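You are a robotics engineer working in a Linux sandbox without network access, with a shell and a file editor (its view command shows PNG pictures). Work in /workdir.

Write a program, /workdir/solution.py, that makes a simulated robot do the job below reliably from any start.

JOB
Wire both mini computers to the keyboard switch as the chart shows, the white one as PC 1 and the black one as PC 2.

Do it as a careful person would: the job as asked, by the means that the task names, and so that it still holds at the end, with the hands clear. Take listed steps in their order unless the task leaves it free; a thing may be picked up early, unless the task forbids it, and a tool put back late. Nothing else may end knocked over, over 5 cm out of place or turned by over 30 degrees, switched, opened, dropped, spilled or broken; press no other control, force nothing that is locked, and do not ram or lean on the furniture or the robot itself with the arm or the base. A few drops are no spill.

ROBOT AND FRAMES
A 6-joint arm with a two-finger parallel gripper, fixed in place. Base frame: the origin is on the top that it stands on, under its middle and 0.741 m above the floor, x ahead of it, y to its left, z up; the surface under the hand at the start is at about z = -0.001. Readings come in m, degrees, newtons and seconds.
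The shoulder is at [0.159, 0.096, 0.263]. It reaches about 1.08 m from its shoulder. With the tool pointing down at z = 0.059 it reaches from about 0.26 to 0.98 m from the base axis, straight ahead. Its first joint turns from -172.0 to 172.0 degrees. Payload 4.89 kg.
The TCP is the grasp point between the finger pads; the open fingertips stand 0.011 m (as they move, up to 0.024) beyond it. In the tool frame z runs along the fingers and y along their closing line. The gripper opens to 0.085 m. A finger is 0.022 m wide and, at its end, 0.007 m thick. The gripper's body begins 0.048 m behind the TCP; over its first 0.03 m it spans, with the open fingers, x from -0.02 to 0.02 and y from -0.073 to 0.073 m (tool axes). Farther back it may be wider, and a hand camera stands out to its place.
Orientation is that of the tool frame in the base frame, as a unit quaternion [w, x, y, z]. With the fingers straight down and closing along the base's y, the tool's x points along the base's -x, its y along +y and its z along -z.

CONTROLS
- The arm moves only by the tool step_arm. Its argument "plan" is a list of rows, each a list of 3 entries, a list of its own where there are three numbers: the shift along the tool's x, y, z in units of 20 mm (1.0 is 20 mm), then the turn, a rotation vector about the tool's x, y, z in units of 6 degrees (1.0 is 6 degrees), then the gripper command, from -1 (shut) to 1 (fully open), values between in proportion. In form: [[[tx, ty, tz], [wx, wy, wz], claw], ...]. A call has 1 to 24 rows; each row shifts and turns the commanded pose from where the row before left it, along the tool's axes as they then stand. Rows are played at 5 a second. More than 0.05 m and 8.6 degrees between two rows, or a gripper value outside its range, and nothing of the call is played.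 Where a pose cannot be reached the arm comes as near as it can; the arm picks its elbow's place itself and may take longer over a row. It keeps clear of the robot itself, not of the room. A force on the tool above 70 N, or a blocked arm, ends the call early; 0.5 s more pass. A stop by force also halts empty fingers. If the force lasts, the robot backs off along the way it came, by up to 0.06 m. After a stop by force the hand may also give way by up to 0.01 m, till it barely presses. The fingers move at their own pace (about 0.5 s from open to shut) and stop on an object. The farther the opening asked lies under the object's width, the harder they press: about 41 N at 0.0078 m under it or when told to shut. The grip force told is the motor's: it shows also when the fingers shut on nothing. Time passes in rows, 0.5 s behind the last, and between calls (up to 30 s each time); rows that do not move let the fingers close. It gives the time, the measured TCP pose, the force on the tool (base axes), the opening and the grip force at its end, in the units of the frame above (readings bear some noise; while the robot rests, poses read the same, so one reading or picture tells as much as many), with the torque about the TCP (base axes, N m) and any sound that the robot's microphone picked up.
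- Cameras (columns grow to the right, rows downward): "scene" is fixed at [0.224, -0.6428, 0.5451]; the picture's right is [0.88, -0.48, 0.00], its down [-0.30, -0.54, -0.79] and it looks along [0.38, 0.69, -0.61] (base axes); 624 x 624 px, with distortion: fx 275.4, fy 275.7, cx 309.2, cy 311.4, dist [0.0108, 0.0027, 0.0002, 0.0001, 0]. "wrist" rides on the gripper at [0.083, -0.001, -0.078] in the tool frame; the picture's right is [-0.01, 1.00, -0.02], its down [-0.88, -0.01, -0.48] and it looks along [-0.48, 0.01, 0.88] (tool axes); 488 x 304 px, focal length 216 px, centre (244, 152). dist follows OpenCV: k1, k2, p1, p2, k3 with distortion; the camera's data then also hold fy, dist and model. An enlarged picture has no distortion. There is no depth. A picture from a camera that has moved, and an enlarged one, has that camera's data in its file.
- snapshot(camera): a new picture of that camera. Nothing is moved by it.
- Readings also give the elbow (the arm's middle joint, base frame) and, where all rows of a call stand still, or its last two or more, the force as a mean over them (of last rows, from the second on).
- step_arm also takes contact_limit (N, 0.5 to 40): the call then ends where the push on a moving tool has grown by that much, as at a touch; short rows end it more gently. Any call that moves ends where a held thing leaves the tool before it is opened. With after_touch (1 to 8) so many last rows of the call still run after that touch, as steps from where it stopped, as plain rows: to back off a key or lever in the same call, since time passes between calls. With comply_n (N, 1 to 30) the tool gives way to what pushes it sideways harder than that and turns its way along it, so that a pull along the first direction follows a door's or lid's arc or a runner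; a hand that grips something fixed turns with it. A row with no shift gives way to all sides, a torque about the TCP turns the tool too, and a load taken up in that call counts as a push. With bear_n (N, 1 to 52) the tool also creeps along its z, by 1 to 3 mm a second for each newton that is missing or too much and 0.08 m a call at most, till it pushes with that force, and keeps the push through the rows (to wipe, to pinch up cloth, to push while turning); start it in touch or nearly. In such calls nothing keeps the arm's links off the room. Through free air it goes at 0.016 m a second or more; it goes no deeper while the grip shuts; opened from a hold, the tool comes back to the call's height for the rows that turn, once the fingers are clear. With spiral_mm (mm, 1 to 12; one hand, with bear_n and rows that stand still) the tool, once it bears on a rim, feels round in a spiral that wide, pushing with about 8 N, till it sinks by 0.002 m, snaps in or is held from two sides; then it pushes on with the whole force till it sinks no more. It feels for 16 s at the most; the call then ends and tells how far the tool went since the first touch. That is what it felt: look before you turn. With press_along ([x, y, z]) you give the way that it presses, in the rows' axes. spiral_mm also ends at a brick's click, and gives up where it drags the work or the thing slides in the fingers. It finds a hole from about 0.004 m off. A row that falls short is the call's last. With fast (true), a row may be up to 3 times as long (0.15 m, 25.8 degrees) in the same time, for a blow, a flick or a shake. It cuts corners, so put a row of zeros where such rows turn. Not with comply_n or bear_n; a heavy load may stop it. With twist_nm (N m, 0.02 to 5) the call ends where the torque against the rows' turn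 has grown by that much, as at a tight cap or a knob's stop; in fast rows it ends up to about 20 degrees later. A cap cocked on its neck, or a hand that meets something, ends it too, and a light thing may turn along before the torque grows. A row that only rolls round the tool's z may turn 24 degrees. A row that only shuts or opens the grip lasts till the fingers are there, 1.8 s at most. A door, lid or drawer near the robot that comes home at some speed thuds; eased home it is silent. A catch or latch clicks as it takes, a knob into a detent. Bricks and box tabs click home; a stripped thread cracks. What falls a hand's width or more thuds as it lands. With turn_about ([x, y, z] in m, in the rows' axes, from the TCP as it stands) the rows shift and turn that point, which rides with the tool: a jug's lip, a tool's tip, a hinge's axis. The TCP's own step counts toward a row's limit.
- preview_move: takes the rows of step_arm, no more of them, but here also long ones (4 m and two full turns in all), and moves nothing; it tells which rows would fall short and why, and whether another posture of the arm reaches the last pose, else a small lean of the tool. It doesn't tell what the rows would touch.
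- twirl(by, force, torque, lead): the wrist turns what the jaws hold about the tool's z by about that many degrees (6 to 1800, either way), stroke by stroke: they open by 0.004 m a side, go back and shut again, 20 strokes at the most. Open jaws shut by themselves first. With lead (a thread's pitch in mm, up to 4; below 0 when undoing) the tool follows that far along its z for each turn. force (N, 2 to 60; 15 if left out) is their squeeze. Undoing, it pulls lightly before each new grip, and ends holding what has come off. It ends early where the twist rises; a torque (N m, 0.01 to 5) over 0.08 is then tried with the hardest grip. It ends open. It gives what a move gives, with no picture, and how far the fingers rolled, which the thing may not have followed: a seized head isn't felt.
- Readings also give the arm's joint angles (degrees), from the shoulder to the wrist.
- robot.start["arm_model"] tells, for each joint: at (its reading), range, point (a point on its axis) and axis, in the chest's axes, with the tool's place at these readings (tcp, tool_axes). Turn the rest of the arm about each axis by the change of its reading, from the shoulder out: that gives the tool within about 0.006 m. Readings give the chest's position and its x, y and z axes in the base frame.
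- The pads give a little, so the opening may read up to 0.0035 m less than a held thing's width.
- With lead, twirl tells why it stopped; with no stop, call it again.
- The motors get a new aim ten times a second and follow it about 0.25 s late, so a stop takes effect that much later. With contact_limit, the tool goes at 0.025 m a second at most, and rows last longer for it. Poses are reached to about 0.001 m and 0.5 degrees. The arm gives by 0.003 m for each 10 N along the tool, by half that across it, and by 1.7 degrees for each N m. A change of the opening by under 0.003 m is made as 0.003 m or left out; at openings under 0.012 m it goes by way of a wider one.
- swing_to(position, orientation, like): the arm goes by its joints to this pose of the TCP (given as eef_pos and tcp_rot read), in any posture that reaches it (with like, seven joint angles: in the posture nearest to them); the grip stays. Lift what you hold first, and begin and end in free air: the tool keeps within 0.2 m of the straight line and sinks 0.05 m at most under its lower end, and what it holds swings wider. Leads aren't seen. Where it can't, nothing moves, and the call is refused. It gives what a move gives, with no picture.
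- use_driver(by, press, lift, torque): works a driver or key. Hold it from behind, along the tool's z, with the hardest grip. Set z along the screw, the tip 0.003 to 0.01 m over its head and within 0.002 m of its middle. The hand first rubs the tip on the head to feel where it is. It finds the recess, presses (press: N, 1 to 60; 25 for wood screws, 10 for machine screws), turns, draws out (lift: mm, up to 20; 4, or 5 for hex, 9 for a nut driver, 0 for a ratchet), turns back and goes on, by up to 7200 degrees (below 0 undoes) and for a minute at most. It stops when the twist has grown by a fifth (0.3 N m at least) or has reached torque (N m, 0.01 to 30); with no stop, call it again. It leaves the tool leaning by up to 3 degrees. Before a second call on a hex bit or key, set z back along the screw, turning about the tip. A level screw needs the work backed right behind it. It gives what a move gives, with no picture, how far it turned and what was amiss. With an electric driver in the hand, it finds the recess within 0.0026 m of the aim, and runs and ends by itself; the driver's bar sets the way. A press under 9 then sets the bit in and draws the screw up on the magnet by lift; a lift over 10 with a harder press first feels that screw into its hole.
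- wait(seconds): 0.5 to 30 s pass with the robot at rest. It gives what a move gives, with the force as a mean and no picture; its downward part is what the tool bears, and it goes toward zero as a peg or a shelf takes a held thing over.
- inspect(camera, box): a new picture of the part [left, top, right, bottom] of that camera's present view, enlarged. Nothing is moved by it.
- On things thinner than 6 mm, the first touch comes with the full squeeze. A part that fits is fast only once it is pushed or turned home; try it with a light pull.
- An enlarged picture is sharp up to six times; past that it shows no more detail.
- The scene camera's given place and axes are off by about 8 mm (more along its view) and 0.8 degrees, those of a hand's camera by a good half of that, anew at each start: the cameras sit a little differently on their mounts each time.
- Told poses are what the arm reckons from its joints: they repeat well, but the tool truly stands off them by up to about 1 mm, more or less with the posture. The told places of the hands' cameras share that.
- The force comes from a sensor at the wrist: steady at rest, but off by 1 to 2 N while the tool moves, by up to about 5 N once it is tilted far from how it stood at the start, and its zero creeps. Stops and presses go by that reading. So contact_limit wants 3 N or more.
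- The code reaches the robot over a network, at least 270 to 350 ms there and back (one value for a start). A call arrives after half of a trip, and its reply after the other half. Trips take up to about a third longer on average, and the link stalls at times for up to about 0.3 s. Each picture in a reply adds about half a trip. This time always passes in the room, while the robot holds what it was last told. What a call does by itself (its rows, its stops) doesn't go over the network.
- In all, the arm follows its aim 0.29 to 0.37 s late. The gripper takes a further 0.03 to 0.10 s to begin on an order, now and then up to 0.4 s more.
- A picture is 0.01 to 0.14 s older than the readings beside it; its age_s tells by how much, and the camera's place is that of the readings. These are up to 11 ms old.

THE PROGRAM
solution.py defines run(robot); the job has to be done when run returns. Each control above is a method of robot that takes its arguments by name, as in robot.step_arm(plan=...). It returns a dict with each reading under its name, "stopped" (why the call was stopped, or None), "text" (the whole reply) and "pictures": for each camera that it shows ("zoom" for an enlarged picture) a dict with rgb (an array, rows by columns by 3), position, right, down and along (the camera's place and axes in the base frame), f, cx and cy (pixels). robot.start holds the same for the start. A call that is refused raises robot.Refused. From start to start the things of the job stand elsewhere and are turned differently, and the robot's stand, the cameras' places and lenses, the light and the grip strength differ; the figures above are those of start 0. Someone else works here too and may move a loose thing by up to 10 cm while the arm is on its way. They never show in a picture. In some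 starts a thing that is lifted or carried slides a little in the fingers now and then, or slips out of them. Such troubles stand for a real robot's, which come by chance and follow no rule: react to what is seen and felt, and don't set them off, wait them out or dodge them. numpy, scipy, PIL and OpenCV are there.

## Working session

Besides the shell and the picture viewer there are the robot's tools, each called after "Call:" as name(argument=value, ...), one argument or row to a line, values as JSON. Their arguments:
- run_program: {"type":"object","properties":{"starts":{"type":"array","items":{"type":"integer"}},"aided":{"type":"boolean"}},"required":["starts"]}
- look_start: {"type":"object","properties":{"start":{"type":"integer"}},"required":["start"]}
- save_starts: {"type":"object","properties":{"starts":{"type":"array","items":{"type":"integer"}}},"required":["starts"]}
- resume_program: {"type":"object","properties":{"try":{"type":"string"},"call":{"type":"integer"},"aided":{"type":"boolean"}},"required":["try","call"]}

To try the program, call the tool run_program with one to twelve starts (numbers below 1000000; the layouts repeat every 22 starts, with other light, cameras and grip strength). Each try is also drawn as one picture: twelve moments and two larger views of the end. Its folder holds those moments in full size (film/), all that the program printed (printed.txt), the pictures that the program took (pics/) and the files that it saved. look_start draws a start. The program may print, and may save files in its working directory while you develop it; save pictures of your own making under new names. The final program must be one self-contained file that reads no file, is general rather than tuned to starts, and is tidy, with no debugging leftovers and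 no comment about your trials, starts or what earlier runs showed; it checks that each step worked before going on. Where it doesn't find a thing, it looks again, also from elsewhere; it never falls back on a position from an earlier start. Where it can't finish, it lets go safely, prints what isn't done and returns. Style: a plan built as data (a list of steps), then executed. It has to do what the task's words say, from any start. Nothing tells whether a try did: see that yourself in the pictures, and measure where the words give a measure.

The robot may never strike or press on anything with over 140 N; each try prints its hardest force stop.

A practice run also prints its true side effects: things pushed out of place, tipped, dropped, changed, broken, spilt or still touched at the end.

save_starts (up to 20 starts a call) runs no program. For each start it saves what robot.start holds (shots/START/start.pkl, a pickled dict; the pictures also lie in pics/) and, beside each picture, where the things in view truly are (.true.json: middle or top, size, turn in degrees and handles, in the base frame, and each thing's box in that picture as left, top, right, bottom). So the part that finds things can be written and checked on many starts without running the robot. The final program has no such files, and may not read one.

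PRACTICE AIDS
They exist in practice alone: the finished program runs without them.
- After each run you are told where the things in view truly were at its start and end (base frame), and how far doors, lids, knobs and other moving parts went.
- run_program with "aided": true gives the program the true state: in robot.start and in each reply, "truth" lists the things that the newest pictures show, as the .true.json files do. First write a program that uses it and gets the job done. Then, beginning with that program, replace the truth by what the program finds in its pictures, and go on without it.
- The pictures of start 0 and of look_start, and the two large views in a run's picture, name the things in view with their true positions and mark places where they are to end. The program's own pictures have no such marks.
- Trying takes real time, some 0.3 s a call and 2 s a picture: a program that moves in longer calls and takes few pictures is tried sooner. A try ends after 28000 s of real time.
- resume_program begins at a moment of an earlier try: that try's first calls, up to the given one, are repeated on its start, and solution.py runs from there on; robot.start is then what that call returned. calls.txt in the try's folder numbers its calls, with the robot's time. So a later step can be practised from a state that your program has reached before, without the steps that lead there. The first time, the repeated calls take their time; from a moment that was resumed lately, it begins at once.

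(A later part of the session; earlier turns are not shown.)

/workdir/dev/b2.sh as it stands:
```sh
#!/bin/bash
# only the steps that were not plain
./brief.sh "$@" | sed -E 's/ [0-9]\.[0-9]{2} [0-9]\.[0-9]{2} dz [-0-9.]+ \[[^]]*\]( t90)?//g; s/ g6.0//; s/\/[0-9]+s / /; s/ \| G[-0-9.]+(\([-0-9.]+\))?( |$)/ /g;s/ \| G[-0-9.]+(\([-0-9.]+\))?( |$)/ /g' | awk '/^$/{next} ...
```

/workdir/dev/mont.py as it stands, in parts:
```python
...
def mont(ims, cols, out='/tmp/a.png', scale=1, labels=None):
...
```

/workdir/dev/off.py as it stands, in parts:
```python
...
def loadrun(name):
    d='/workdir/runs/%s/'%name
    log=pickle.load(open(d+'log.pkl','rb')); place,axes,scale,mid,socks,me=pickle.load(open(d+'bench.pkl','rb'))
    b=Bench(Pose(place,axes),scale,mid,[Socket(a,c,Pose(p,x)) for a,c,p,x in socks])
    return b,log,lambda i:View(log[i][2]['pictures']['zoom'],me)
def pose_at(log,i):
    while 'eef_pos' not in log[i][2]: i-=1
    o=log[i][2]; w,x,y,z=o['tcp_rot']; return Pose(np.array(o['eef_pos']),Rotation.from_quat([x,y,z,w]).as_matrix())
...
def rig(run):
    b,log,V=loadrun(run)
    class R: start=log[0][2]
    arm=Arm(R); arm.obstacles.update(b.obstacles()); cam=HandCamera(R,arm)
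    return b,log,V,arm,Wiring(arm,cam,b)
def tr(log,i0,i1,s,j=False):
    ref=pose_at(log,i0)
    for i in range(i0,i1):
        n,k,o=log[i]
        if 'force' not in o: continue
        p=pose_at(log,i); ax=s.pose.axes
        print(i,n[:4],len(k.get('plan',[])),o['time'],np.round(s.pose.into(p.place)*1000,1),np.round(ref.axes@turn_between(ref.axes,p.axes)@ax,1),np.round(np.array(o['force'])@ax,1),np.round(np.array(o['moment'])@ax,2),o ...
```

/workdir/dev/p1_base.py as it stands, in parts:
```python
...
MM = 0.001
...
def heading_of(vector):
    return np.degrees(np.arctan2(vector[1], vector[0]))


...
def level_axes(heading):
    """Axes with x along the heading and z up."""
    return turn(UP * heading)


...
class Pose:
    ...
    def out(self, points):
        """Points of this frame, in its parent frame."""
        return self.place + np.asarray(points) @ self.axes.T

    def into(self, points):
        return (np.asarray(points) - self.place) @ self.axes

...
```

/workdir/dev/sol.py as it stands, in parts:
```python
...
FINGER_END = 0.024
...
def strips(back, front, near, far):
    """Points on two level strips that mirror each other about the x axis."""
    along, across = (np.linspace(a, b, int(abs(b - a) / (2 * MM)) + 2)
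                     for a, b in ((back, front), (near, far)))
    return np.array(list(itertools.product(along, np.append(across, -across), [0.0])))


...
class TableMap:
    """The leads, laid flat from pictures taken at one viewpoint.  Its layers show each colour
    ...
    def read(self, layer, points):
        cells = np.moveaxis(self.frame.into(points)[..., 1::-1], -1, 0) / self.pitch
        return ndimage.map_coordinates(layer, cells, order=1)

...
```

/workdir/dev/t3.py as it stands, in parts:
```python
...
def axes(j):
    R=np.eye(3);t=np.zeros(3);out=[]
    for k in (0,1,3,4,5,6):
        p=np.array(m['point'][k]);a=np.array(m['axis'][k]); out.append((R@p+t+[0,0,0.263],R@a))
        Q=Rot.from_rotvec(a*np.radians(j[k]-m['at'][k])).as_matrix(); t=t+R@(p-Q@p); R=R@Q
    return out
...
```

Call:
run_program(
  starts=[65,66,87,88,109,68,69,70,71,72,73,74],
)

```text
start 65: the program ran to its end; ended at 818 s after 445 calls; force stops 0; side effects: none; picture: runs/034_start65/film.png
truly, at the start (base frame, m): red video lead middle [0.207, -0.328, -0.003]; red video plug middle [0.197, -0.248, 0.0], turned -55.0 degrees; red video plug middle [0.255, -0.195, 0.0], turned -17.0 degrees; blue usb lead middle [0.436, -0.273, 0.002]; blue usb plug middle [0.321, -0.18, -0.001], turned 46.0 degrees; blue usb plug middle [0.424, -0.193, 0.002], turned 31.0 degrees; red video lead middle [0.509, -0.278, -0.002]; red video plug middle [0.472, -0.16, 0.001], turned 1.0 degrees; red video plug middle [0.544, -0.159, 0.0], turned 0.0 degrees; blue usb lead middle [0.591, -0.291, -0.001]; blue usb plug middle [0.646, -0.196, -0.001], turned -61.0 degrees; blue usb plug middle [0.71, -0.232, -0.001], turned -50.0 degrees
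truly, at the end (base frame, m): red video lead middle [0.278, -0.181, 0.012]; red video plug middle [0.181, -0.071, 0.032], turned 1.0 degrees; red video plug middle [0.365, -0.07, 0.032], turned 0.0 degrees; blue usb lead middle [0.349, -0.163, 0.013]; blue usb plug middle [0.226, -0.069, 0.032], turned 1.0 degrees; blue usb plug middle [0.408, -0.069, 0.032], turned 1.0 degrees; red video lead middle [0.527, -0.167, 0.012]; red video plug middle [0.468, -0.069, 0.032], turned 0.0 degrees; red video plug middle [0.651, -0.068, 0.032], turned 0.0 degrees; blue usb lead middle [0.604, -0.178, 0.014]; blue usb plug middle [0.512, -0.068, 0.032], turned 0.0 degrees; blue usb plug middle [0.696, -0.066, 0.032], turned 0.0 degrees; wiring chart middle [0.389, 0.154, 0.119], turned -7.0 degrees
Done: all eight plugs are home.
real 776 cpu 40

start 66: the program ran to its end; ended at 812 s after 435 calls; force stops 0; side effects: none; picture: runs/034_start66/film.png
truly, at the start (base frame, m): red video lead middle [0.206, -0.296, 0.001]; red video plug middle [0.273, -0.165, 0.005], turned -43.0 degrees; red video plug middle [0.302, -0.269, 0.005], turned -16.0 degrees; blue usb lead middle [0.373, -0.242, 0.001]; blue usb plug middle [0.328, -0.122, 0.004], turned 10.0 degrees; blue usb plug middle [0.418, -0.127, 0.004], turned -16.0 degrees; red video lead middle [0.54, -0.247, 0.003]; red video plug middle [0.505, -0.127, 0.005], turned -12.0 degrees; red video plug middle [0.59, -0.138, 0.005], turned 3.0 degrees; blue usb lead middle [0.631, -0.321, 0.001]; blue usb plug middle [0.586, -0.191, 0.004], turned 7.0 degrees; blue usb plug middle [0.733, -0.229, 0.004], turned -33.0 degrees; wiring chart middle [0.471, 0.137, 0.13], turned -3.0 degrees
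truly, at the end (base frame, m): red video lead middle [0.282, -0.214, 0.017]; red video plug middle [0.206, -0.098, 0.036], turned -3.0 degrees; red video plug middle [0.39, -0.11, 0.036], turned -4.0 degrees; blue usb lead middle [0.34, -0.216, 0.017]; blue usb plug middle [0.251, -0.1, 0.037], turned -3.0 degrees; blue usb plug middle [0.433, -0.111, 0.036], turned -3.0 degrees; red video lead middle [0.583, -0.23, 0.019]; red video plug middle [0.493, -0.115, 0.036], turned -3.0 degrees; red video plug middle [0.675, -0.125, 0.036], turned -3.0 degrees; blue usb lead middle [0.617, -0.233, 0.018]; blue usb plug middle [0.536, -0.117, 0.036], turned -3.0 degrees; blue usb plug middle [0.72, -0.128, 0.037], turned -3.0 degrees; wiring chart middle [0.471, 0.137, 0.13], turned -3.0 degrees
Done: all eight plugs are home.
real 744 cpu 38

start 87: the program ran to its end; ended at 843 s after 443 calls; force stops 0; side effects: none; picture: runs/034_start87/film.png
truly, at the start (base frame, m): red video lead middle [0.207, -0.328, -0.003]; red video plug middle [0.196, -0.246, 0.0], turned -53.0 degrees; red video plug middle [0.255, -0.195, 0.0], turned -17.0 degrees; blue usb lead middle [0.435, -0.273, 0.002]; blue usb plug middle [0.322, -0.181, -0.001], turned 46.0 degrees; blue usb plug middle [0.432, -0.185, 0.002], turned 19.0 degrees; red video lead middle [0.509, -0.277, -0.002]; red video plug middle [0.472, -0.16, 0.001], turned 1.0 degrees; red video plug middle [0.544, -0.159, 0.0], turned 0.0 degrees; blue usb lead middle [0.591, -0.291, -0.001]; blue usb plug middle [0.646, -0.196, -0.001], turned -61.0 degrees; blue usb plug middle [0.71, -0.231, -0.001], turned -50.0 degrees; wiring chart middle [0.389, 0.154, 0.119], turned -7.0 degrees
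truly, at the end (base frame, m): red video lead middle [0.279, -0.181, 0.012]; red video plug middle [0.181, -0.071, 0.032], turned 1.0 degrees; red video plug middle [0.365, -0.07, 0.032], turned 0.0 degrees; blue usb lead middle [0.349, -0.163, 0.012]; blue usb plug middle [0.226, -0.069, 0.032], turned 1.0 degrees; blue usb plug middle [0.408, -0.069, 0.032], turned 0.0 degrees; red video lead middle [0.527, -0.167, 0.012]; red video plug middle [0.468, -0.069, 0.032], turned 0.0 degrees; red video plug middle [0.651, -0.067, 0.032], turned 0.0 degrees; blue usb lead middle [0.604, -0.178, 0.013]; blue usb plug middle [0.512, -0.068, 0.032], turned 1.0 degrees; blue usb plug middle [0.696, -0.066, 0.032], turned 0.0 degrees; wiring chart middle [0.389, 0.154, 0.119], turned -7.0 degrees
Done: all eight plugs are home.
real 783 cpu 46

start 88: the program ran to its end; ended at 890 s after 472 calls; force stops 0; side effects: none; picture: runs/034_start88/film.png
truly, at the start (base frame, m): red video lead middle [0.207, -0.296, 0.001]; red video plug middle [0.273, -0.165, 0.005], turned -42.0 degrees; red video plug middle [0.301, -0.269, 0.005], turned -15.0 degrees; blue usb lead middle [0.373, -0.242, 0.001]; blue usb plug middle [0.328, -0.122, 0.004], turned 10.0 degrees; blue usb plug middle [0.418, -0.127, 0.004], turned -16.0 degrees; red video lead middle [0.541, -0.248, 0.003]; red video plug middle [0.505, -0.127, 0.005], turned -11.0 degrees; red video plug middle [0.59, -0.138, 0.005], turned 2.0 degrees; blue usb lead middle [0.634, -0.325, 0.001]; blue usb plug middle [0.584, -0.196, 0.004], turned 12.0 degrees; blue usb plug middle [0.733, -0.23, 0.004], turned -31.0 degrees; wiring chart middle [0.471, 0.138, 0.13], turned -3.0 degrees
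truly, at the end (base frame, m): red video lead middle [0.284, -0.213, 0.018]; red video plug middle [0.206, -0.098, 0.036], turned -3.0 degrees; red video plug middle [0.39, -0.109, 0.036], turned -4.0 degrees; blue usb lead middle [0.339, -0.216, 0.016]; blue usb plug middle [0.251, -0.1, 0.035], turned -3.0 degrees; blue usb plug middle [0.433, -0.111, 0.036], turned -3.0 degrees; red video lead middle [0.584, -0.231, 0.018]; red video plug middle [0.493, -0.117, 0.036], turned -3.0 degrees; red video plug middle [0.675, -0.125, 0.036], turned -3.0 degrees; blue usb lead middle [0.617, -0.232, 0.018]; blue usb plug middle [0.536, -0.117, 0.036], turned -3.0 degrees; blue usb plug middle [0.72, -0.127, 0.037], turned -4.0 degrees; wiring chart middle [0.471, 0.138, 0.13], turned -3.0 degrees
Done: all eight plugs are home.
real 819 cpu 39

start 109: the program ran to its end; ended at 2001 s after 1016 calls; force stops 0; side effects: ks usb lead one a is still touched; ks usb lead one a does not stay where it was left; picture: runs/034_start109/film.png
truly, at the start (base frame, m): red video lead middle [0.207, -0.328, -0.003]; red video plug middle [0.191, -0.242, 0.0], turned -47.0 degrees; red video plug middle [0.255, -0.195, 0.0], turned -16.0 degrees; blue usb lead middle [0.439, -0.278, 0.002]; blue usb plug middle [0.331, -0.188, -0.001], turned 42.0 degrees; blue usb plug middle [0.441, -0.18, 0.002], turned 8.0 degrees; red video lead middle [0.509, -0.277, -0.002]; red video plug middle [0.472, -0.16, 0.001], turned 1.0 degrees; red video plug middle [0.544, -0.159, 0.0], turned 0.0 degrees; blue usb lead middle [0.592, -0.291, -0.001]; blue usb plug middle [0.647, -0.194, -0.001], turned -58.0 degrees; blue usb plug middle [0.71, -0.231, -0.001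], turned -50.0 degrees
truly, at the end (base frame, m): red video lead middle [0.28, -0.181, 0.011]; red video plug middle [0.181, -0.071, 0.032], turned 2.0 degrees; red video plug middle [0.365, -0.07, 0.032], turned 0.0 degrees; blue usb lead middle [0.355, -0.134, 0.03]; blue usb plug middle [0.226, -0.075, 0.033], turned 0.0 degrees; blue usb plug middle [0.408, -0.069, 0.032], turned 0.0 degrees; red video lead middle [0.568, -0.178, 0.012]; red video plug middle [0.469, -0.069, 0.032], turned 0.0 degrees; red video plug middle [0.651, -0.067, 0.032], turned 0.0 degrees; blue usb lead middle [0.592, -0.176, 0.014]; blue usb plug middle [0.512, -0.068, 0.032], turned 1.0 degrees; blue usb plug middle [0.696, -0.066, 0.032], turned 0.0 degrees; wiring chart middle [0.389, 0.154, 0.119], turned -7.0 degrees
the video socket of the white computer: the plug did not go in
the USB socket of PC 1: the fingers did not close squarely on the plug
the video socket of PC 2: the plug did not go in
the video socket of PC 2: something lay under a finger
the video socket of PC 2: something lay under a finger
the video socket of PC 2: the plug could not be brought into the open
  return _methods._mean(a, axis=axis, dtype=dtype,
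  ret = ret.dtype.type(ret / rcount)
the USB socket of PC 1: the fingers did not close squarely on the plug
the USB socket of the white computer: the socket is empty
dev limit
real 1992 cpu 101

start 68: the program ran to its end; ended at 781 s after 422 calls; force stops 0; side effects: none; picture: runs/034_start68/film.png
truly, at the start (base frame, m): red video lead middle [0.197, -0.303, 0.002]; red video plug middle [0.216, -0.187, 0.006], turned -24.0 degrees; red video plug middle [0.288, -0.21, 0.006], turned -40.0 degrees; blue usb lead middle [0.405, -0.189, 0.002]; blue usb plug middle [0.45, -0.082, 0.005], turned -51.0 degrees; blue usb plug middle [0.487, -0.102, 0.005], turned -29.0 degrees; red video lead middle [0.633, -0.181, 0.002]; red video plug middle [0.536, -0.127, 0.006], turned 7.0 degrees; red video plug middle [0.62, -0.034, 0.006], turned 24.0 degrees; blue usb lead middle [0.77, -0.173, 0.002]; blue usb plug middle [0.692, -0.08, 0.005], turned 12.0 degrees; blue usb plug middle [0.826, -0.037, 0.005], turned -17.0 degrees
truly, at the end (base frame, m): red video lead middle [0.328, -0.152, 0.017]; red video plug middle [0.239, -0.041, 0.037], turned 1.0 degrees; red video plug middle [0.422, -0.041, 0.038], turned 0.0 degrees; blue usb lead middle [0.383, -0.151, 0.019]; blue usb plug middle [0.284, -0.04, 0.038], turned 1.0 degrees; blue usb plug middle [0.466, -0.04, 0.038], turned 0.0 degrees; red video lead middle [0.621, -0.152, 0.017]; red video plug middle [0.527, -0.042, 0.038], turned 1.0 degrees; red video plug middle [0.708, -0.04, 0.037], turned 0.0 degrees; blue usb lead middle [0.665, -0.15, 0.019]; blue usb plug middle [0.571, -0.039, 0.038], turned 0.0 degrees; blue usb plug middle [0.754, -0.039, 0.038],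 turned 0.0 degrees; wiring chart middle [0.531, 0.204, 0.125], turned 2.0 degrees
Done: all eight plugs are home.
real 698 cpu 46

start 69: the program ran to its end; ended at 838 s after 456 calls; force stops 0; side effects: none; picture: runs/034_start69/film.png
truly, at the start (base frame, m): red video lead middle [0.277, 0.303, -0.005]; red video plug middle [0.183, 0.2, -0.002], turned 125.0 degrees; red video plug middle [0.15, 0.343, -0.002], turned 90.0 degrees; blue usb lead middle [0.298, 0.452, -0.005]; blue usb plug middle [0.18, 0.396, -0.003], turned 94.0 degrees; blue usb plug middle [0.185, 0.501, -0.003], turned 97.0 degrees; red video lead middle [0.219, 0.687, -0.005]; red video plug middle [0.16, 0.591, -0.002], turned 132.0 degrees; red video plug middle [0.11, 0.617, -0.002], turned 133.0 degrees; blue usb lead middle [0.159, 0.871, -0.005]; blue usb plug middle [0.13, 0.738, -0.003], turned 161.0 degrees; blue usb plug middle [0.067, 0.807, -0.003], turned 162.0 degrees; wiring chart middle [-0.155, 0.468, 0.129], turned 93.0 degrees
truly, at the end (base frame, m): red video lead middle [0.197, 0.329, 0.01]; red video plug middle [0.084, 0.418, 0.03], turned 91.0 degrees; blue usb lead middle [0.194, 0.368, 0.011]; blue usb plug middle [0.082, 0.461, 0.03], turned 91.0 degrees; red video lead middle [0.19, 0.611, 0.01]; red video plug middle [0.081, 0.521, 0.029], turned 91.0 degrees; red video plug middle [0.076, 0.704, 0.03], turned 91.0 degrees; blue usb lead middle [0.188, 0.656, 0.011]; blue usb plug middle [0.079, 0.564, 0.029], turned 92.0 degrees; blue usb plug middle [0.074, 0.748, 0.029], turned 91.0 degrees; wiring chart middle [-0.155, 0.468, 0.129], turned 93.0 degrees
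the video socket of PC 1: the plug is not fully home
Done: all eight plugs are home.
real 758 cpu 40

start 70: the program ran to its end; ended at 816 s after 442 calls; force stops 0; side effects: none; picture: runs/034_start70/film.png
truly, at the start (base frame, m): red video lead middle [0.38, -0.346, 0.002]; red video plug middle [0.298, -0.227, 0.005], turned 41.0 degrees; red video plug middle [0.378, -0.258, 0.005], turned 45.0 degrees; blue usb lead middle [0.439, -0.2, 0.002]; blue usb plug middle [0.368, -0.092, 0.004], turned 27.0 degrees; blue usb plug middle [0.417, -0.09, 0.004], turned 28.0 degrees; red video lead middle [0.556, -0.211, 0.002]; red video plug middle [0.528, -0.116, 0.005], turned -31.0 degrees; red video plug middle [0.56, -0.082, 0.005], turned 9.0 degrees; blue usb lead middle [0.718, -0.138, 0.002]; blue usb plug middle [0.705, -0.035, 0.004], turned -26.0 degrees; blue usb plug middle [0.793, -0.017, 0.004], turned -23.0 degrees; wiring chart middle [0.372, 0.18, 0.125], turned -1.0 degrees
truly, at the end (base frame, m): red video lead middle [0.332, -0.166, 0.018]; red video plug middle [0.236, -0.064, 0.037], turned 5.0 degrees; red video plug middle [0.419, -0.047, 0.037], turned 5.0 degrees; blue usb lead middle [0.387, -0.161, 0.018]; blue usb plug middle [0.281, -0.059, 0.037], turned 5.0 degrees; blue usb plug middle [0.462, -0.042, 0.037], turned 5.0 degrees; red video lead middle [0.627, -0.139, 0.018]; red video plug middle [0.523, -0.037, 0.037], turned 5.0 degrees; red video plug middle [0.704, -0.02, 0.037], turned 5.0 degrees; blue usb lead middle [0.67, -0.134, 0.019]; blue usb plug middle [0.566, -0.032, 0.037], turned 6.0 degrees; blue usb plug middle [0.749, -0.014, 0.037], turned 5.0 degrees
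Done: all eight plugs are home.
real 718 cpu 46

start 71: the program ran to its end; ended at 829 s after 442 calls; force stops 0; side effects: none; picture: runs/034_start71/film.png
truly, at the start (base frame, m): red video lead middle [0.344, 0.036, -0.002]; red video plug middle [0.234, 0.079, 0.002], turned 19.0 degrees; red video plug middle [0.279, 0.145, 0.002], turned 57.0 degrees; blue usb lead middle [0.515, 0.251, -0.002]; blue usb plug middle [0.377, 0.218, 0.001], turned 104.0 degrees; blue usb plug middle [0.431, 0.276, 0.001], turned 131.0 degrees; red video lead middle [0.594, 0.343, -0.002]; red video plug middle [0.472, 0.366, 0.002], turned 62.0 degrees; red video plug middle [0.505, 0.43, 0.002], turned 62.0 degrees; blue usb lead middle [0.659, 0.33, -0.001]; blue usb plug middle [0.531, 0.373, 0.001], turned 62.0 degrees; blue usb plug middle [0.638, 0.464, 0.001], turned 19.0 degrees; wiring chart middle [0.188, 0.445, 0.13], turned 39.0 degrees
truly, at the end (base frame, m): red video lead middle [0.344, 0.123, 0.015]; red video plug middle [0.199, 0.139, 0.035], turned 44.0 degrees; red video plug middle [0.331, 0.264, 0.035], turned 44.0 degrees; blue usb lead middle [0.371, 0.15, 0.016]; blue usb plug middle [0.232, 0.172, 0.035], turned 44.0 degrees; blue usb plug middle [0.363, 0.296, 0.035], turned 44.0 degrees; red video lead middle [0.549, 0.318, 0.015]; red video plug middle [0.409, 0.339, 0.035], turned 44.0 degrees; red video plug middle [0.539, 0.463, 0.035], turned 43.0 degrees; blue usb lead middle [0.585, 0.354, 0.016]; blue usb plug middle [0.441, 0.371, 0.035], turned 44.0 degrees; blue usb plug middle [0.572, 0.497, 0.035], turned 44.0 degrees
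Done: all eight plugs are home.
real 722 cpu 46

start 72: the program ran to its end; ended at 816 s after 418 calls; force stops 0; side effects: none; picture: runs/034_start72/film.png
truly, at the start (base frame, m): red video lead middle [0.385, 0.095, -0.007]; red video plug middle [0.257, 0.112, -0.003], turned 87.0 degrees; red video plug middle [0.324, 0.211, -0.003], turned 44.0 degrees; blue usb lead middle [0.514, 0.126, -0.007]; blue usb plug middle [0.399, 0.173, -0.004], turned 51.0 degrees; blue usb plug middle [0.444, 0.229, -0.004], turned 51.0 degrees; red video lead middle [0.498, 0.197, -0.004]; red video plug middle [0.517, 0.318, -0.003], turned -27.0 degrees; red video plug middle [0.543, 0.302, -0.003], turned -12.0 degrees; blue usb lead middle [0.723, 0.478, -0.007]; blue usb plug middle [0.591, 0.452, -0.004], turned 85.0 degrees; blue usb plug middle [0.625, 0.497, -0.004], turned 117.0 degrees
truly, at the end (base frame, m): red video lead middle [0.345, 0.119, 0.009]; red video plug middle [0.21, 0.152, 0.03], turned 41.0 degrees; red video plug middle [0.35, 0.267, 0.029], turned 39.0 degrees; blue usb lead middle [0.388, 0.156, 0.01]; blue usb plug middle [0.245, 0.183, 0.03], turned 40.0 degrees; blue usb plug middle [0.384, 0.297, 0.03], turned 40.0 degrees; red video lead middle [0.573, 0.306, 0.009]; red video plug middle [0.434, 0.335, 0.03], turned 40.0 degrees; red video plug middle [0.572, 0.451, 0.03], turned 40.0 degrees; blue usb lead middle [0.608, 0.337, 0.011]; blue usb plug middle [0.467, 0.366, 0.03], turned 40.0 degrees; blue usb plug middle [0.607, 0.482, 0.03], turned 40.0 degrees
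Done: all eight plugs are home.
real 738 cpu 49

start 73: the program ran to its end; ended at 788 s after 419 calls; force stops 0; side effects: none; picture: runs/034_start73/film.png
truly, at the start (base frame, m): red video lead middle [0.319, 0.325, -0.002]; red video plug middle [0.266, 0.219, 0.002], turned 163.0 degrees; red video plug middle [0.189, 0.297, 0.002], turned 111.0 degrees; blue usb lead middle [0.22, 0.393, -0.002]; blue usb plug middle [0.083, 0.369, 0.001], turned 89.0 degrees; blue usb plug middle [0.13, 0.476, 0.001], turned 68.0 degrees; red video lead middle [0.224, 0.638, -0.002]; red video plug middle [0.155, 0.571, 0.002], turned 98.0 degrees; red video plug middle [0.087, 0.6, 0.002], turned 119.0 degrees; blue usb lead middle [0.283, 0.791, -0.002]; blue usb plug middle [0.188, 0.702, 0.001], turned 110.0 degrees; blue usb plug middle [0.166, 0.78, 0.001], turned 115.0 degrees; wiring chart middle [-0.144, 0.562, 0.123], turned 90.0 degrees
truly, at the end (base frame, m): red video lead middle [0.212, 0.311, 0.014]; red video plug middle [0.105, 0.224, 0.034], turned 93.0 degrees; blue usb lead middle [0.211, 0.368, 0.014]; blue usb plug middle [0.102, 0.271, 0.034], turned 92.0 degrees; red video lead middle [0.203, 0.606, 0.014]; red video plug middle [0.095, 0.513, 0.034], turned 92.0 degrees; red video plug middle [0.088, 0.693, 0.035], turned 92.0 degrees; blue usb lead middle [0.2, 0.657, 0.014]; blue usb plug middle [0.092, 0.558, 0.034], turned 92.0 degrees; blue usb plug middle [0.085, 0.74, 0.034], turned 91.0 degrees; wiring chart middle [-0.144, 0.562, 0.123], turned 90.0 degrees
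Done: all eight plugs are home.
real 681 cpu 41

start 74: the program ran to its end; ended at 756 s after 413 calls; force stops 0; side effects: none; picture: runs/034_start74/film.png
truly, at the start (base frame, m): red video lead middle [0.409, 0.106, -0.003]; red video plug middle [0.277, 0.121, 0.0], turned 67.0 degrees; red video plug middle [0.336, 0.191, 0.0], turned 101.0 degrees; blue usb lead middle [0.376, 0.426, -0.003]; blue usb plug middle [0.331, 0.331, -0.001], turned 157.0 degrees; blue usb plug middle [0.262, 0.352, -0.001], turned 130.0 degrees; red video lead middle [0.384, 0.532, -0.003]; red video plug middle [0.28, 0.476, 0.0], turned 102.0 degrees; red video plug middle [0.256, 0.536, 0.0], turned 101.0 degrees; blue usb lead middle [0.471, 0.673, -0.003]; blue usb plug middle [0.354, 0.624, -0.001], turned 83.0 degrees; blue usb plug middle [0.355, 0.682, -0.001], turned 110.0 degrees; wiring chart middle [-0.006, 0.534, 0.126], turned 88.0 degrees
truly, at the end (base frame, m): red video lead middle [0.32, 0.243, 0.014]; red video plug middle [0.2, 0.177, 0.034], turned 83.0 degrees; red video plug middle [0.223, 0.357, 0.034], turned 83.0 degrees; blue usb lead middle [0.328, 0.296, 0.013]; blue usb plug middle [0.206, 0.224, 0.033], turned 84.0 degrees; blue usb plug middle [0.228, 0.402, 0.034], turned 81.0 degrees; red video lead middle [0.358, 0.54, 0.014]; red video plug middle [0.236, 0.465, 0.034], turned 83.0 degrees; red video plug middle [0.258, 0.643, 0.034], turned 83.0 degrees; blue usb lead middle [0.363, 0.594, 0.014]; blue usb plug middle [0.24, 0.51, 0.034], turned 83.0 degrees; blue usb plug middle [0.262, 0.69, 0.034], turned 83.0 degrees; wiring chart middle [-0.006, 0.534, 0.126], turned 88.0 degrees
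Done: all eight plugs are home.
real 678 cpu 49
```

```bash
cd /workdir/dev; W=520 ./b2.sh 034_start109 034_start69
```

```text
# 034_start109
 <3 title 0.17> <5 title 0.82>
67 video white: <67 diagonal 36> C73[-0.248 -0.185] -47 <73 free up 0.043 [-0.276 -0.215 -0.298 -0.238]> C99[-0.28 -0.196] -35 L18 h0.65 h0.22 P-0.8/8*@-0.5,-0.4 <129 heard: pop> h0.43 h-0.56 P6.7/15@0.1,-0.5 P6.8/15@0.1,-0.7 P8.2/15@-0.3,2. P12.5/-0@1.4,-0.1 P8.0/15@-2.3,0.4 h0.54 <183 aside [-0.252 -0.185]> <188 !! the plug did not go in>
197 video white: <197 diagonal 36> C203[-0.259 -0.17] 11 L36 h0.04 h0.01 P0.5/9*@0.,-0.5 <233 heard: pop> h0.64 h-0.15 P-0.4/8*@-0.3,-0.4 G0.3
L45/10* L36/8* 337 USB PC 1: C343[0.009 -0.107] -17 <343 free up 0.026 [0.002 -0.132 -0.006 -0.157]> <352 aside [-0.015 -0.099]> C368[-0.009 -0.068] -9 <368 free up 0.026 [-0.012 -0.094 -0.016 -0.12]> <377 aside [-0.045 -0.099]> C393[-0.032 -0.064] -11 L32 touch2.3 <399 !! the fingers did not close squarely on the plug>
408 video PC 2: C414[0.003 -0.062] -22 L12 touch2.0 h2.52 h0.25 P-6.3/38@0.4,-0.4 h3.06? h-13.61? <443 aside [0.015 -0.065]> <448 !! the plug did not go in>
457 video PC 2: C463[0.014 -0.065] -23 <463 free up 0.027 [0.003 -0.09 -0.008 -0.115]> touch3.7 <466 !! something lay under a finger>
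475 video PC 2: C481[0.014 -0.065] -25 <481 free up 0.051 [-0.007 -0.106 0.033 -0.144]> touch3.5 <487 !! something lay under a finger>
L12/9* L12/9* L12/10* 611 video PC 2: C617[-0.014 -0.035] 6 <617 free up 0.131 [0.016 -0.155 0.132 -0.142]> <643 covered > C643[0.068 -0.04] -8 <643 free up 0.115 [0.068 -0.148 0.186 -0.186]> C669[0.079 -0.104] 20 <669 free up 0.091 [0.126 -0.174 0.218 -0.092]> <672 free up 0.107 [0.139 -0.183 0.25 -0.141]> <675 free up 0.155 [0.174 -0.216 0.301 -0.228]> C701[0.15 -0.201] 69 <701 free up 0 [0.15 -0.201 0.15 -0.201]> <709 aside [0.045 -0.088]> <719 !! the plug could not be brought into the open>
728 USB PC 1: C734[-0.068 -0.119] 124 L32 h0.00? h-6.00? h-11.00? <742 aside [-0.059 -0.113] beneath> C758[-0.065 -0.122] 129 L32 g6.0 h0.00? h-6.00? h-11.00? <766 aside [-0.056 -0.115] beneath> C782[-0.064 -0.122] 133 L32 g6.0 <788 !! the fingers did not close squarely on the plug>
797 USB PC 1: C803[-0.063 -0.122] 144 <803 free up 0 [-0.063 -0.122 -0.063 -0.122]> <811 aside [-0.06 -0.133]> <827 covered > C827[-0.08 -0.14] 35 <827 free up 0.082 [-0.057 -0.203 -0.079 -0.272]> <853 covered > C853[-0.18 -0.198] 80 <853 free up 0.074 [-0.117 -0.212 -0.01 -0.234]> <868 heard: pop> G-0.?0.01 G-0.4?0.08 C885[0.042 -0.233] -104 L32 h0.72 h0.22 P0.1/10*@0.2,-0.1 G0.9
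917 video PC 2: C923[0.046 -0.078] 18 L12 h0.42 h-0.18 P-0.4/8*@-0.4,-0.3 G0.8 | G0.?0.0 G-0.9?0.02 <959 !! the socket is empty> | G0.8 
990 USB white: C996[-0.182 -0.148] 55 L45 g4.0 h0.08 h0.13

# 034_start69
 <3 title 0.81>
L40/18* L36/15* 140 video PC 1: C146[-0.143 -0.067] -20 L12 h0.06 h-0.07 P2.2/57@0.1,2. h0.10 G-3.3 P1.5/55 G-2.3 <202 !! the plug is not fully home>
/32* L12/28* L12/18* L12/19* L12/15* 392 video black: C398[0.123 -0.035] -2 L24 h0.71 h-0.06 P-0.8/36*@-0.3,0.3 G0.2 | G0.8 | G0.6 <456 END 8>
```

```bash
cd /workdir/dev; cat mont.py; grep -v "survey\|order" ../runs/034_start109/out.txt | sed -n '8,30p;55,100p' | cut -c1-200; ls ../runs/034_start109/pics | wc -l;  ls ../runs/034_start109/pics | sed -n 200,204p
```

```text
import sys, numpy as np
from PIL import Image, ImageDraw
def mont(ims, cols, out='/tmp/a.png', scale=1, labels=None):
    ims=[Image.open(i).convert('RGB') if isinstance(i,str) else Image.fromarray(np.clip(i,0,255).astype(np.uint8)).convert('RGB') for i in ims]
    ims=[i.resize((int(i.width*scale),int(i.height*scale)),Image.LANCZOS) for i in ims]
    w=max(i.width for i in ims);h=max(i.height for i in ims)
    W=Image.new('RGB',(w*cols,h*((len(ims)+cols-1)//cols)))
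    for k,i in enumerate(ims):
        if labels: ImageDraw.Draw(i).text((2,2),str(labels[k]),fill=(255,255,0))
        W.paste(i,((k%cols)*w,(k//cols)*h))
    W.save(out)
if __name__=='__main__':
    mont(sys.argv[3:],int(sys.argv[1]),scale=float(sys.argv[2]))
[79 124] touch 0.1 F0.3
[99 163] close [-0.28  -0.196] -35 1.40 0.91 dz 0.4 [0.1 0.1 0.1] 
[99 163] grasp L18 g6.0
[102 173] touch -0.8 F-0.6
[105 176] grip rise -0.2 F-1.0 open 19.5 (19.7) 26N
[106 176] hand 0.65 0.95 
[110 192] hand 0.22 0.95 
[120 212] push 7.0/1,-1,0 3.5/5,-0,-0 1.7/7,-0,-1 -0.8/8,-0,-3* -1.5/11,1,-1* -1.8/12,2,-1* -1.9/14,0,-2*
[121 214] at [ 1.6 -0.5 -0.4]
[129 235] heard: pop
[132 238] hand 0.43 0.69 
[135 248] hand -0.56 0.77 
[142 262] push 6.9/3,0,-1 6.7/12,2,-2 6.7/13,1,-2 6.7/15,3,-2
[143 264] at [-6.9  0.1 -0.5]
[150 276] push 7.6/4,0,1 6.9/11,2,4 6.9/12,0,3 6.8/15,3,3
[151 277] at [-7.   0.1 -0.7]
[157 287] push 8.4/6,-1,-0 8.3/13,0,-1 8.2/15,2,-1
[158 289] at [-8.5 -0.3  2. ]
[172 318] push 12.5/-0,-0,-0 12.5/-0,0,-0 12.5/-0,0,-0 12.5/-0,0,-0 12.5/-0,0,-0 12.5/-0,0,-0 12.5/-0,0,-0 12.5/-0,0,0 12.5/-0,0,0 12.5/-0,0,0 12.5/-0,0,-0
[173 323] at [-12.5   1.4  -0.1]
[179 333] push 8.3/4,0,0 8.1/12,-0,-1 8.0/15,0,2
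[180 334] at [-8.2 -2.3  0.4]
[181 334] hand 0.54 0.81 
[277 547] hand 0.06 0.93 
[287 568] push 7.0/1,-0,-4 5.4/6,0,-5 4.3/9,-2,-2 1.2/10,-2,-1 -0.6/10,-2,-1* -0.7/12,1,-1* -0.8/14,-1,-2*
[288 570] at [ 0.4 -0.2 -0.6]
[294 582] gap [0.7 0.3] 0.89 
[299 589] == connect the video socket of PC 1
[305 601] close [-0.094 -0.035] -21 1.35 0.91 dz 0.4 [1.  0.5 0.1] 
[305 601] grasp L36 g6.0
[308 610] touch -0.7 F-0.4
[311 614] grip rise -0.1 F-0.9 open 19.5 (19.7) 26N
[312 614] hand 0.04 0.91 
[316 622] hand -0.10 0.95 
[325 640] push 6.6/2,-1,-4 4.7/6,-0,-1 3.2/10,1,-2 0.0/8,1,-2* -0.4/12,2,-2* -0.5/14,0,-3*
[326 642] at [ 0.1 -0.5 -0.2]
[332 654] gap [0.7 0.2] 0.91 
[337 660] == connect the USB socket of PC 1
[343 672] close [ 0.009 -0.107] -17 1.39 0.78 dz 2.8 [-14.8   1.5  -0.3] 
[343 672] free up 0.026 [ 0.002 -0.132 -0.006 -0.157]
[346 681] touch 0.1 F1.0
[352 691] aside [-0.015 -0.099] 
[368 726] close [-0.009 -0.068] -9 1.39 0.83 dz 5.5 [-29.4   4.2   1.2] 
[368 726] free up 0.026 [-0.012 -0.094 -0.016 -0.12 ]
[371 735] touch -0.0 F0.1
[377 745] aside [-0.045 -0.099] 
[393 779] close [-0.032 -0.064] -11 1.40 0.89 dz 3.7 [-4.3  8.7 -0.5] 
[393 779] grasp L32 g6.0
[396 787] touch 2.3 F-0.2
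[399 790] grip rise 2.9 F-1.1 open 17.2 (16.0) 26N
[399 790] !! the fingers did not close squarely on the plug
[408 808] == connect the video socket of PC 2
[414 819] close [ 0.003 -0.062] -22 1.36 0.91 dz 1.0 [ 1.   3.2 -0. ] 
[414 819] grasp L12 g6.0
[417 828] touch 2.0 F0.9
[420 831] grip rise 2.6 F0.2 open 19.5 (19.7) 26N
[421 831] hand 2.52 0.95 
[425 839] hand 0.25 1.00 
[439 868] push 6.3/0,-0,-1 5.5/5,-0,-1 5.0/13,1,-2 4.8/19,1,-1 4.6/27,1,-3 4.6/36,2,-5 4.6/40,4,-3 3.6/44,5,-1 -0.6/41,3,3 -3.0/41,3,4 -6.3/38,0,2
[440 870] at [ 6.2  0.4 -0.4]
[441 870] hand 3.06 0.25 
[441 870] hand -13.61 0.60 
[443 876] aside [ 0.015 -0.065] 
[448 893] !! the plug did not go in
[457 903] == connect the video socket of PC 2
[463 915] close [ 0.014 -0.065] -23 1.36 0.89 dz 1.7 [ 1.2  5.1 -0. ] 
[463 915] free up 0.027 [ 0.003 -0.09  -0.008 -0.115]
[466 923] touch 3.7 F1.7
[466 923] !! something lay under a finger
390
492_zoom.png
508_zoom.json
508_zoom.png
509_zoom.json
509_zoom.png
```

```bash
cd /workdir/dev; cat > q.py <<'E'
from off import *
b,log,V,arm,w=rig('034_start109')
print(log[162][2]['text'][-250:]); print(log[171][2]['text'][-250:])
tr(log,159,165,b.sockets[0],True)
idx=[336,337,343,368,393,414]
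mont([log[i][2]['pictures']['zoom']['rgb'] for i in idx],3,labels=idx,scale=0.8)
print(log[343][2]['pictures']['zoom']['rgb'].shape)
E
python3 q.py
```

```text
oint angles: [-72.0, 17.6, 0.0, 149.6, 124.2, 100.3, 31.1]
elbow: [0.107, -0.12, 0.6679]
joints allow a turn about the tool's z of: [130.0, 0.0]
chest position: [-0.0001, -0.0002, 0.263]
chest axes: [[1.0, 0.0, 0.0], [0.0, 1.0, 0.0], [0.0, 0.0, 1.0]]
oint angles: [-72.0, 17.6, 0.0, 149.6, 124.2, 100.3, 31.1]
elbow: [0.107, -0.12, 0.6679]
joints allow a turn about the tool's z of: [130.0, 0.0]
chest position: [-0.0001, -0.0002, 0.263]
chest axes: [[1.0, 0.0, 0.0], [0.0, 1.0, 0.0], [0.0, 0.0, 1.0]]
159 step 2 289.9 [-36.9  -4.7  10.7] [0. 0. 0.] [ 0.3  2.4 -1.4] [-0.14 -0.02 -0.16] 0.0221 [-72.1, 17.7, 0.0, 149.4, 124.1, 100.3, 31.0]
160 step 1 291.1 [-35.6  -4.9  10.8] [-0.   0.2  0.1] [-0.1  2.  -1.6] [-0.1  -0.07 -0.17] 0.0221 [-71.9, 17.6, 0.0, 149.6, 124.2, 100.3, 31.1]
161 wait 0 292.4 [-35.6  -4.9  10.8] [-0.1  0.1  0.1] [-0.3  2.  -1.1] [-0.12 -0.06 -0.19] 0.0221 [-72.0, 17.6, 0.0, 149.6, 124.2, 100.3, 31.1]
162 step 8 295.0 [-35.6  -4.9  10.8] [-0.1  0.1  0.1] [ 0.   2.1 -1.3] [-0.13 -0.04 -0.18] 0.0221 [-72.0, 17.6, 0.0, 149.6, 124.2, 100.3, 31.1]
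163 step 7 297.3 [-35.6  -4.9  10.8] [-0.1  0.1  0.1] [-0.2  2.  -1.3] [-0.12 -0.06 -0.18] 0.0221 [-72.0, 17.6, 0.0, 149.6, 124.2, 100.3, 31.1]
164 step 7 299.7 [-35.6  -4.9  10.8] [-0.1  0.1  0.1] [ 0.1  2.1 -1.3] [-0.12 -0.05 -0.18] 0.0221 [-72.0, 17.6, 0.0, 149.6, 124.2, 100.3, 31.1]
(304, 488, 3)
```

View /tmp/a.png

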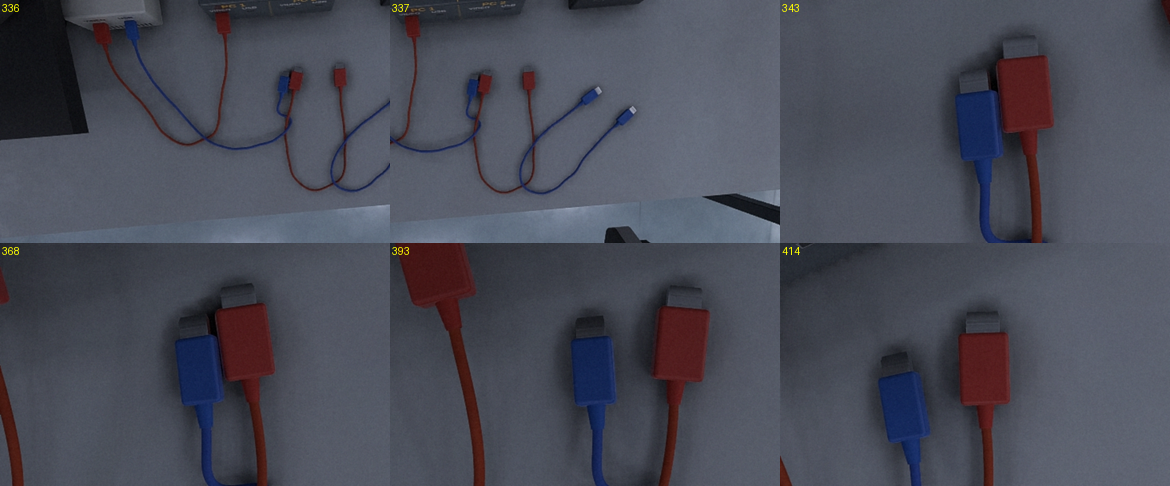

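```bash
cd /workdir/dev; cat > q.py <<'E'
from off import *
b,log,V,arm,w=rig('034_start109')
for i in (308,346,371,396,417,466,487):
    o=log[i][2]; print(i,np.round(b.frame.into(o['eef_pos']),4),o['force'],o['moment'],'before',log[i-1][2]['force'],o['opening'],o['stopped'],o['joint angles'])
print(log[162][2]['text'])
E
python3 q.py; grep "touch" ../runs/034_start109/out.txt | tr '\n' ' '; ls ../runs/034_start109/film
```

```text
308 [-0.0987 -0.0464  0.0252] [-1.0, -1.1, -0.4] [0.15, -0.14, -0.08] before [-1.2, -1.2, -1.4] 0.032 stopped in row 18: the force on the tool changed by as much as was asked; the commanded pose now lies on the row's line, as far along as the tool got [-70.0, 23.3, 0.0, 150.3, 144.7, 67.2, 35.0]
346 [ 0.0015 -0.1349  0.0241] [0.1, -0.1, 1.0] [0.02, 0.03, 0.03] before [0.0, -0.2, 0.1] 0.0155 stopped in row 19: the force on the tool changed by as much as was asked; the commanded pose now lies on the row's line, as far along as the tool got [-44.8, 27.9, 0.0, 136.6, 164.3, 90.0, 62.7]
371 [-0.0123 -0.0962  0.024 ] [0.1, 0.5, 0.1] [-0.08, 0.01, 0.0] before [0.2, -0.6, 0.1] 0.0158 stopped in row 18: the force on the tool changed by as much as was asked; the commanded pose now lies on the row's line, as far along as the tool got [-42.2, 26.3, 0.0, 141.2, 167.5, 90.0, 55.7]
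396 [-0.0335 -0.0722  0.0287] [-1.4, -0.7, -0.2] [0.08, -0.17, -0.07] before [-0.7, -0.4, -0.7] 0.0281 stopped in row 13: the force on the tool changed by as much as was asked; the commanded pose now lies on the row's line, as far along as the tool got [-53.9, 23.8, 0.0, 140.6, 147.7, 73.2, 44.3]
417 [ 0.0014 -0.0662  0.0274] [0.6, 0.1, 0.9] [0.01, 0.13, 0.0] before [0.0, -0.2, -0.6] 0.0323 stopped in row 15: the force on the tool changed by as much as was asked; the commanded pose now lies on the row's line, as far along as the tool got [-42.7, 25.2, 0.0, 141.0, 162.9, 81.7, 68.0]
466 [ 0.0023 -0.0926  0.0277] [0.5, 0.0, 1.7] [-0.02, 0.08, 0.0] before [0.3, -0.1, 0.3] 0.0165 stopped in row 12: the force on the tool changed by as much as was asked; the commanded pose now lies on the row's line, as far along as the tool got [-40.3, 26.2, 0.0, 139.3, 165.5, 90.0, 72.5]
487 [-0.0069 -0.1089  0.0275] [0.2, 0.0, 0.3] [0.01, 0.05, -0.01] before [0.4, -0.1, -0.8] 0.0195 stopped in row 12: the force on the tool changed by as much as was asked; the commanded pose now lies on the row's line, as far along as the tool got [-43.2, 26.2, 0.0, 139.9, 166.2, 89.7, 72.5]
time: 295.0
eef_pos: [0.1855, -0.0917, 0.0434]
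tcp_rot: [-0.371, 0.705, 0.603, 0.05]
force: [-2.1, 0.0, -1.3]
mean force: [-2.07, -0.17, -1.34]
moment: [0.04, -0.13, -0.18]
opening: 0.0221
gripper_force: 25.8
joint angles: [-72.0, 17.6, 0.0, 149.6, 124.2, 100.3, 31.1]
elbow: [0.107, -0.12, 0.6679]
joints allow a turn about the tool's z of: [130.0, 0.0]
chest position: [-0.0001, -0.0002, 0.263]
chest axes: [[1.0, 0.0, 0.0], [0.0, 1.0, 0.0], [0.0, 0.0, 1.0]]
[79 124] touch 0.1 F0.3 [102 173] touch -0.8 F-0.6 [206 395] touch -0.7 F-1.0 [269 531] touch -0.6 F-0.7 [308 610] touch -0.7 F-0.4 [346 681] touch 0.1 F1.0 [371 735] touch -0.0 F0.1 [396 787] touch 2.3 F-0.2 [417 828] touch 2.0 F0.9 [466 923] touch 3.7 F1.7 [487 963] touch 3.5 F0.3 [505 1003] touch -0.4 F0.2 [543 1078] touch -0.7 F0.5 [582 1154] touch -0.5 F0.2 [623 1232] touch -0.1 F0.9 [649 1285] touch -0.0 F0.5 [681 1344] touch -0.2 F0.9 [704 1393] touch -0.1 F0.0 [737 1461] touch -0.2 F0.5 [761 1513] touch -0.1 F0.8 [785 1568] touch -0.7 F0.6 [806 1612] touch 0.3 F0.0 [833 1671] touch -0.1 F0.6 [859 1722] touch -0.0 F0.1 [888 1781] touch -1.1 F0.5 [926 1856] touch -1.0 F0.9 [999 1969] touch -0.3 F-0.8 00_0s.png
01_53s.png
02_107s.png
03_191s.png
04_295s.png
05_459s.png
06_710s.png
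07_876s.png
08_1082s.png
09_1334s.png
10_1652s.png
11_2001s.png
```

```bash
cd /workdir/dev; cat > q.py <<'E'
from off import *
b,log,V,arm,w=rig('034_start109')
print(log[417][2].get('pictures',{}).keys())
idx=[408,421,441,463,481,484]
print([ (i,log[i][0]) for i in idx])
mont([log[i][2]['pictures']['zoom']['rgb'] for i in idx],3,labels=idx,scale=0.8)
for i in (306,307,308,394,395,396,397,398,415,416,417,418,419,464,465,466,503,504,505):
    o=log[i][2]; p=pose_at(log,i); print(i,len(log[i][1].get('plan',[])),o['time'],np.round(b.frame.into(o['eef_pos']),4),o['force'],o['opening'],np.round(p.axes[:,2],3))
E
python3 q.py
```

```text
dict_keys([])
[(408, 'inspect'), (421, 'inspect'), (441, 'inspect'), (463, 'inspect'), (481, 'inspect'), (484, 'inspect')]
306 1 604.2 [-0.1103 -0.0701  0.1021] [-0.4, -0.3, -0.8] 0.032 [ 0.125  0.384 -0.915]
307 2 605.6 [-0.0989 -0.0458  0.0816] [-1.2, -1.2, -1.4] 0.032 [ 0.203  0.551 -0.81 ]
308 22 610.2 [-0.0987 -0.0464  0.0252] [-1.0, -1.1, -0.4] 0.032 [ 0.211  0.552 -0.807]
394 1 781.7 [-0.0435 -0.1     0.1012] [-0.4, 0.0, -0.9] 0.0281 [ 0.072  0.398 -0.915]
395 2 783.1 [-0.0337 -0.0711  0.0817] [-0.7, -0.4, -0.7] 0.0281 [ 0.072  0.392 -0.917]
396 22 786.6 [-0.0335 -0.0722  0.0287] [-1.4, -0.7, -0.2] 0.0281 [ 0.071  0.394 -0.916]
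397 1 787.8 [-0.0336 -0.0719  0.0297] [-1.3, -0.5, -1.2] 0.0281 [ 0.071  0.394 -0.916]
398 1 789.2 [-0.0336 -0.0719  0.0297] [-1.1, -0.5, -0.8] 0.0172 [ 0.071  0.394 -0.916]
415 1 822.0 [-0.0122 -0.0969  0.102 ] [-0.8, -0.7, -1.7] 0.0323 [ 0.126  0.386 -0.914]
416 3 823.5 [ 0.0019 -0.0659  0.0813] [0.0, -0.2, -0.6] 0.0323 [ 0.058  0.141 -0.988]
417 22 827.5 [ 0.0014 -0.0662  0.0274] [0.6, 0.1, 0.9] 0.0323 [ 0.057  0.143 -0.988]
418 1 828.7 [ 0.0008 -0.0654  0.0284] [0.2, -0.1, 0.1] 0.032 [ 0.058  0.144 -0.988]
419 1 830.0 [ 0.0007 -0.0653  0.0284] [0.0, 0.1, -0.2] 0.0195 [ 0.058  0.144 -0.988]
464 1 917.8 [-0.0055 -0.1002  0.1023] [0.2, -0.7, -1.1] 0.0165 [ 0.182  0.365 -0.913]
465 4 919.5 [ 0.0029 -0.0935  0.0793] [0.3, -0.1, 0.3] 0.0165 [ 0.  0. -1.]
466 22 922.9 [ 0.0023 -0.0926  0.0277] [0.5, 0.0, 1.7] 0.0165 [ 0.002  0.001 -1.   ]
503 1 995.4 [ 0.1747 -0.1562  0.1018] [0.0, -1.5, -0.4] 0.0277 [ 0.345  0.217 -0.913]
504 2 997.6 [ 0.2039 -0.1427  0.0804] [0.1, -0.5, -0.6] 0.0277 [ 0.173  0.115 -0.978]
505 22 1002.7 [ 0.2035 -0.1422  0.0254] [0.1, 0.0, 0.2] 0.0277 [ 0.173  0.115 -0.978]
```

View /tmp/a.png

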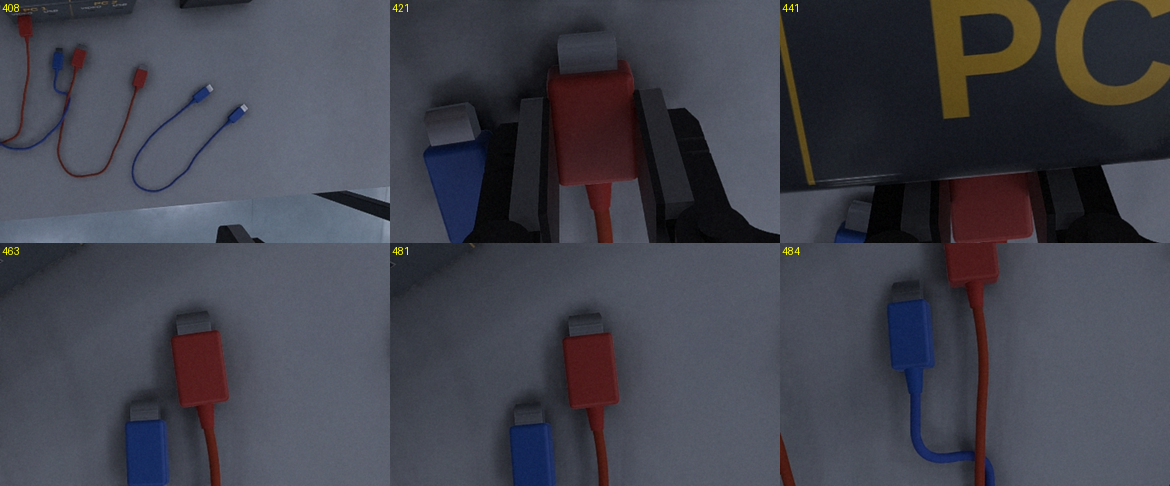

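```bash
cd /workdir/dev; cat > q.py <<'E'
from off import *
import glob,os,re
rows=[]
for d in sorted(glob.glob('/workdir/runs/0[23]*_start*')):
    name=os.path.basename(d)
    if not os.path.exists(d+'/bench.pkl') or not os.path.exists(d+'/out.txt') or name<'028': continue
    b,log,V=loadrun(name)
    txt=open(d+'/out.txt').read()
    ts=[(int(i),float(t)) for i,t in re.findall(r'\[(\d+) \d+\] touch (\S+)',txt)]
    ts=[(i,t) for i,t in ts if log[i][2]['stopped']]
    med=np.median([t for i,t in ts])
    for i,t in ts:
        j=i
        while log[j][0]!='inspect': j-=1
        p=pose_at(log,i); op=log[i][2]['opening']
        tip=p.out((0,0,FINGER_END-0.008))
        mid=np.append(b.frame.into(tip)[:2],0.002)
        m=TableMap(b,[V(j)],(mid-(0.06,0.06,0),mid+(0.06,0.06,0)),MM)
        fr=Pose(tip,level_axes(heading_of(p.axes[:,1])+90))
        near=next((k for k in range(1,30) if m.read(m.high,fr.out(strips(-0.008,0.008,op/2,op/2+k*MM))).max()>0.9),99)
        rows.append((near,name,i,t-med,med,np.degrees(np.arccos(-p.axes[2,2])),op))
rows.sort()
print(len(rows),'far: dev range',np.percentile([r[3] for r in rows if r[0]>20],[0,1,50,99,100]),'medians',np.percentile([r[4] for r in rows],[0,50,100]))
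for r in rows:
    if r[0]<=20 or r[3]>1.1: print('%d %s %d dev %.1f med %.1f lean %.0f op %.3f'%r)
E
python3 q.py
```

```text
486 far: dev range [-0.9   -0.6    0.     0.827  2.75 ] medians [-1.1 -0.5  0. ]
9 034_start109 417 dev 2.2 med -0.2 lean 9 op 0.032
9 034_start109 466 dev 3.9 med -0.2 lean 0 op 0.017
10 034_start109 396 dev 2.5 med -0.2 lean 24 op 0.028
10 034_start109 487 dev 3.7 med -0.2 lean 0 op 0.019
14 030_start19 112 dev -0.3 med -0.5 lean 36 op 0.033
19 030_start17 331 dev 0.8 med -0.9 lean 18 op 0.021
20 028_start24 177 dev 0.3 med -0.8 lean 36 op 0.029
20 029_start46 175 dev 0.0 med 0.0 lean 36 op 0.029
20 030_start17 76 dev 0.3 med -0.9 lean 12 op 0.028
20 030_start20 74 dev 0.0 med -0.7 lean 12 op 0.028
20 034_start68 181 dev 0.1 med -0.7 lean 40 op 0.029
20 034_start87 162 dev 0.3 med -0.5 lean 18 op 0.028
99 029_start50 154 dev 2.8 med -1.1 lean 0 op 0.033/workdir/dev/q.py:21: RuntimeWarning: invalid value encountered in arccos
  rows.append((near,name,i,t-med,med,np.degrees(np.arccos(-p.axes[2,2])),op))
```

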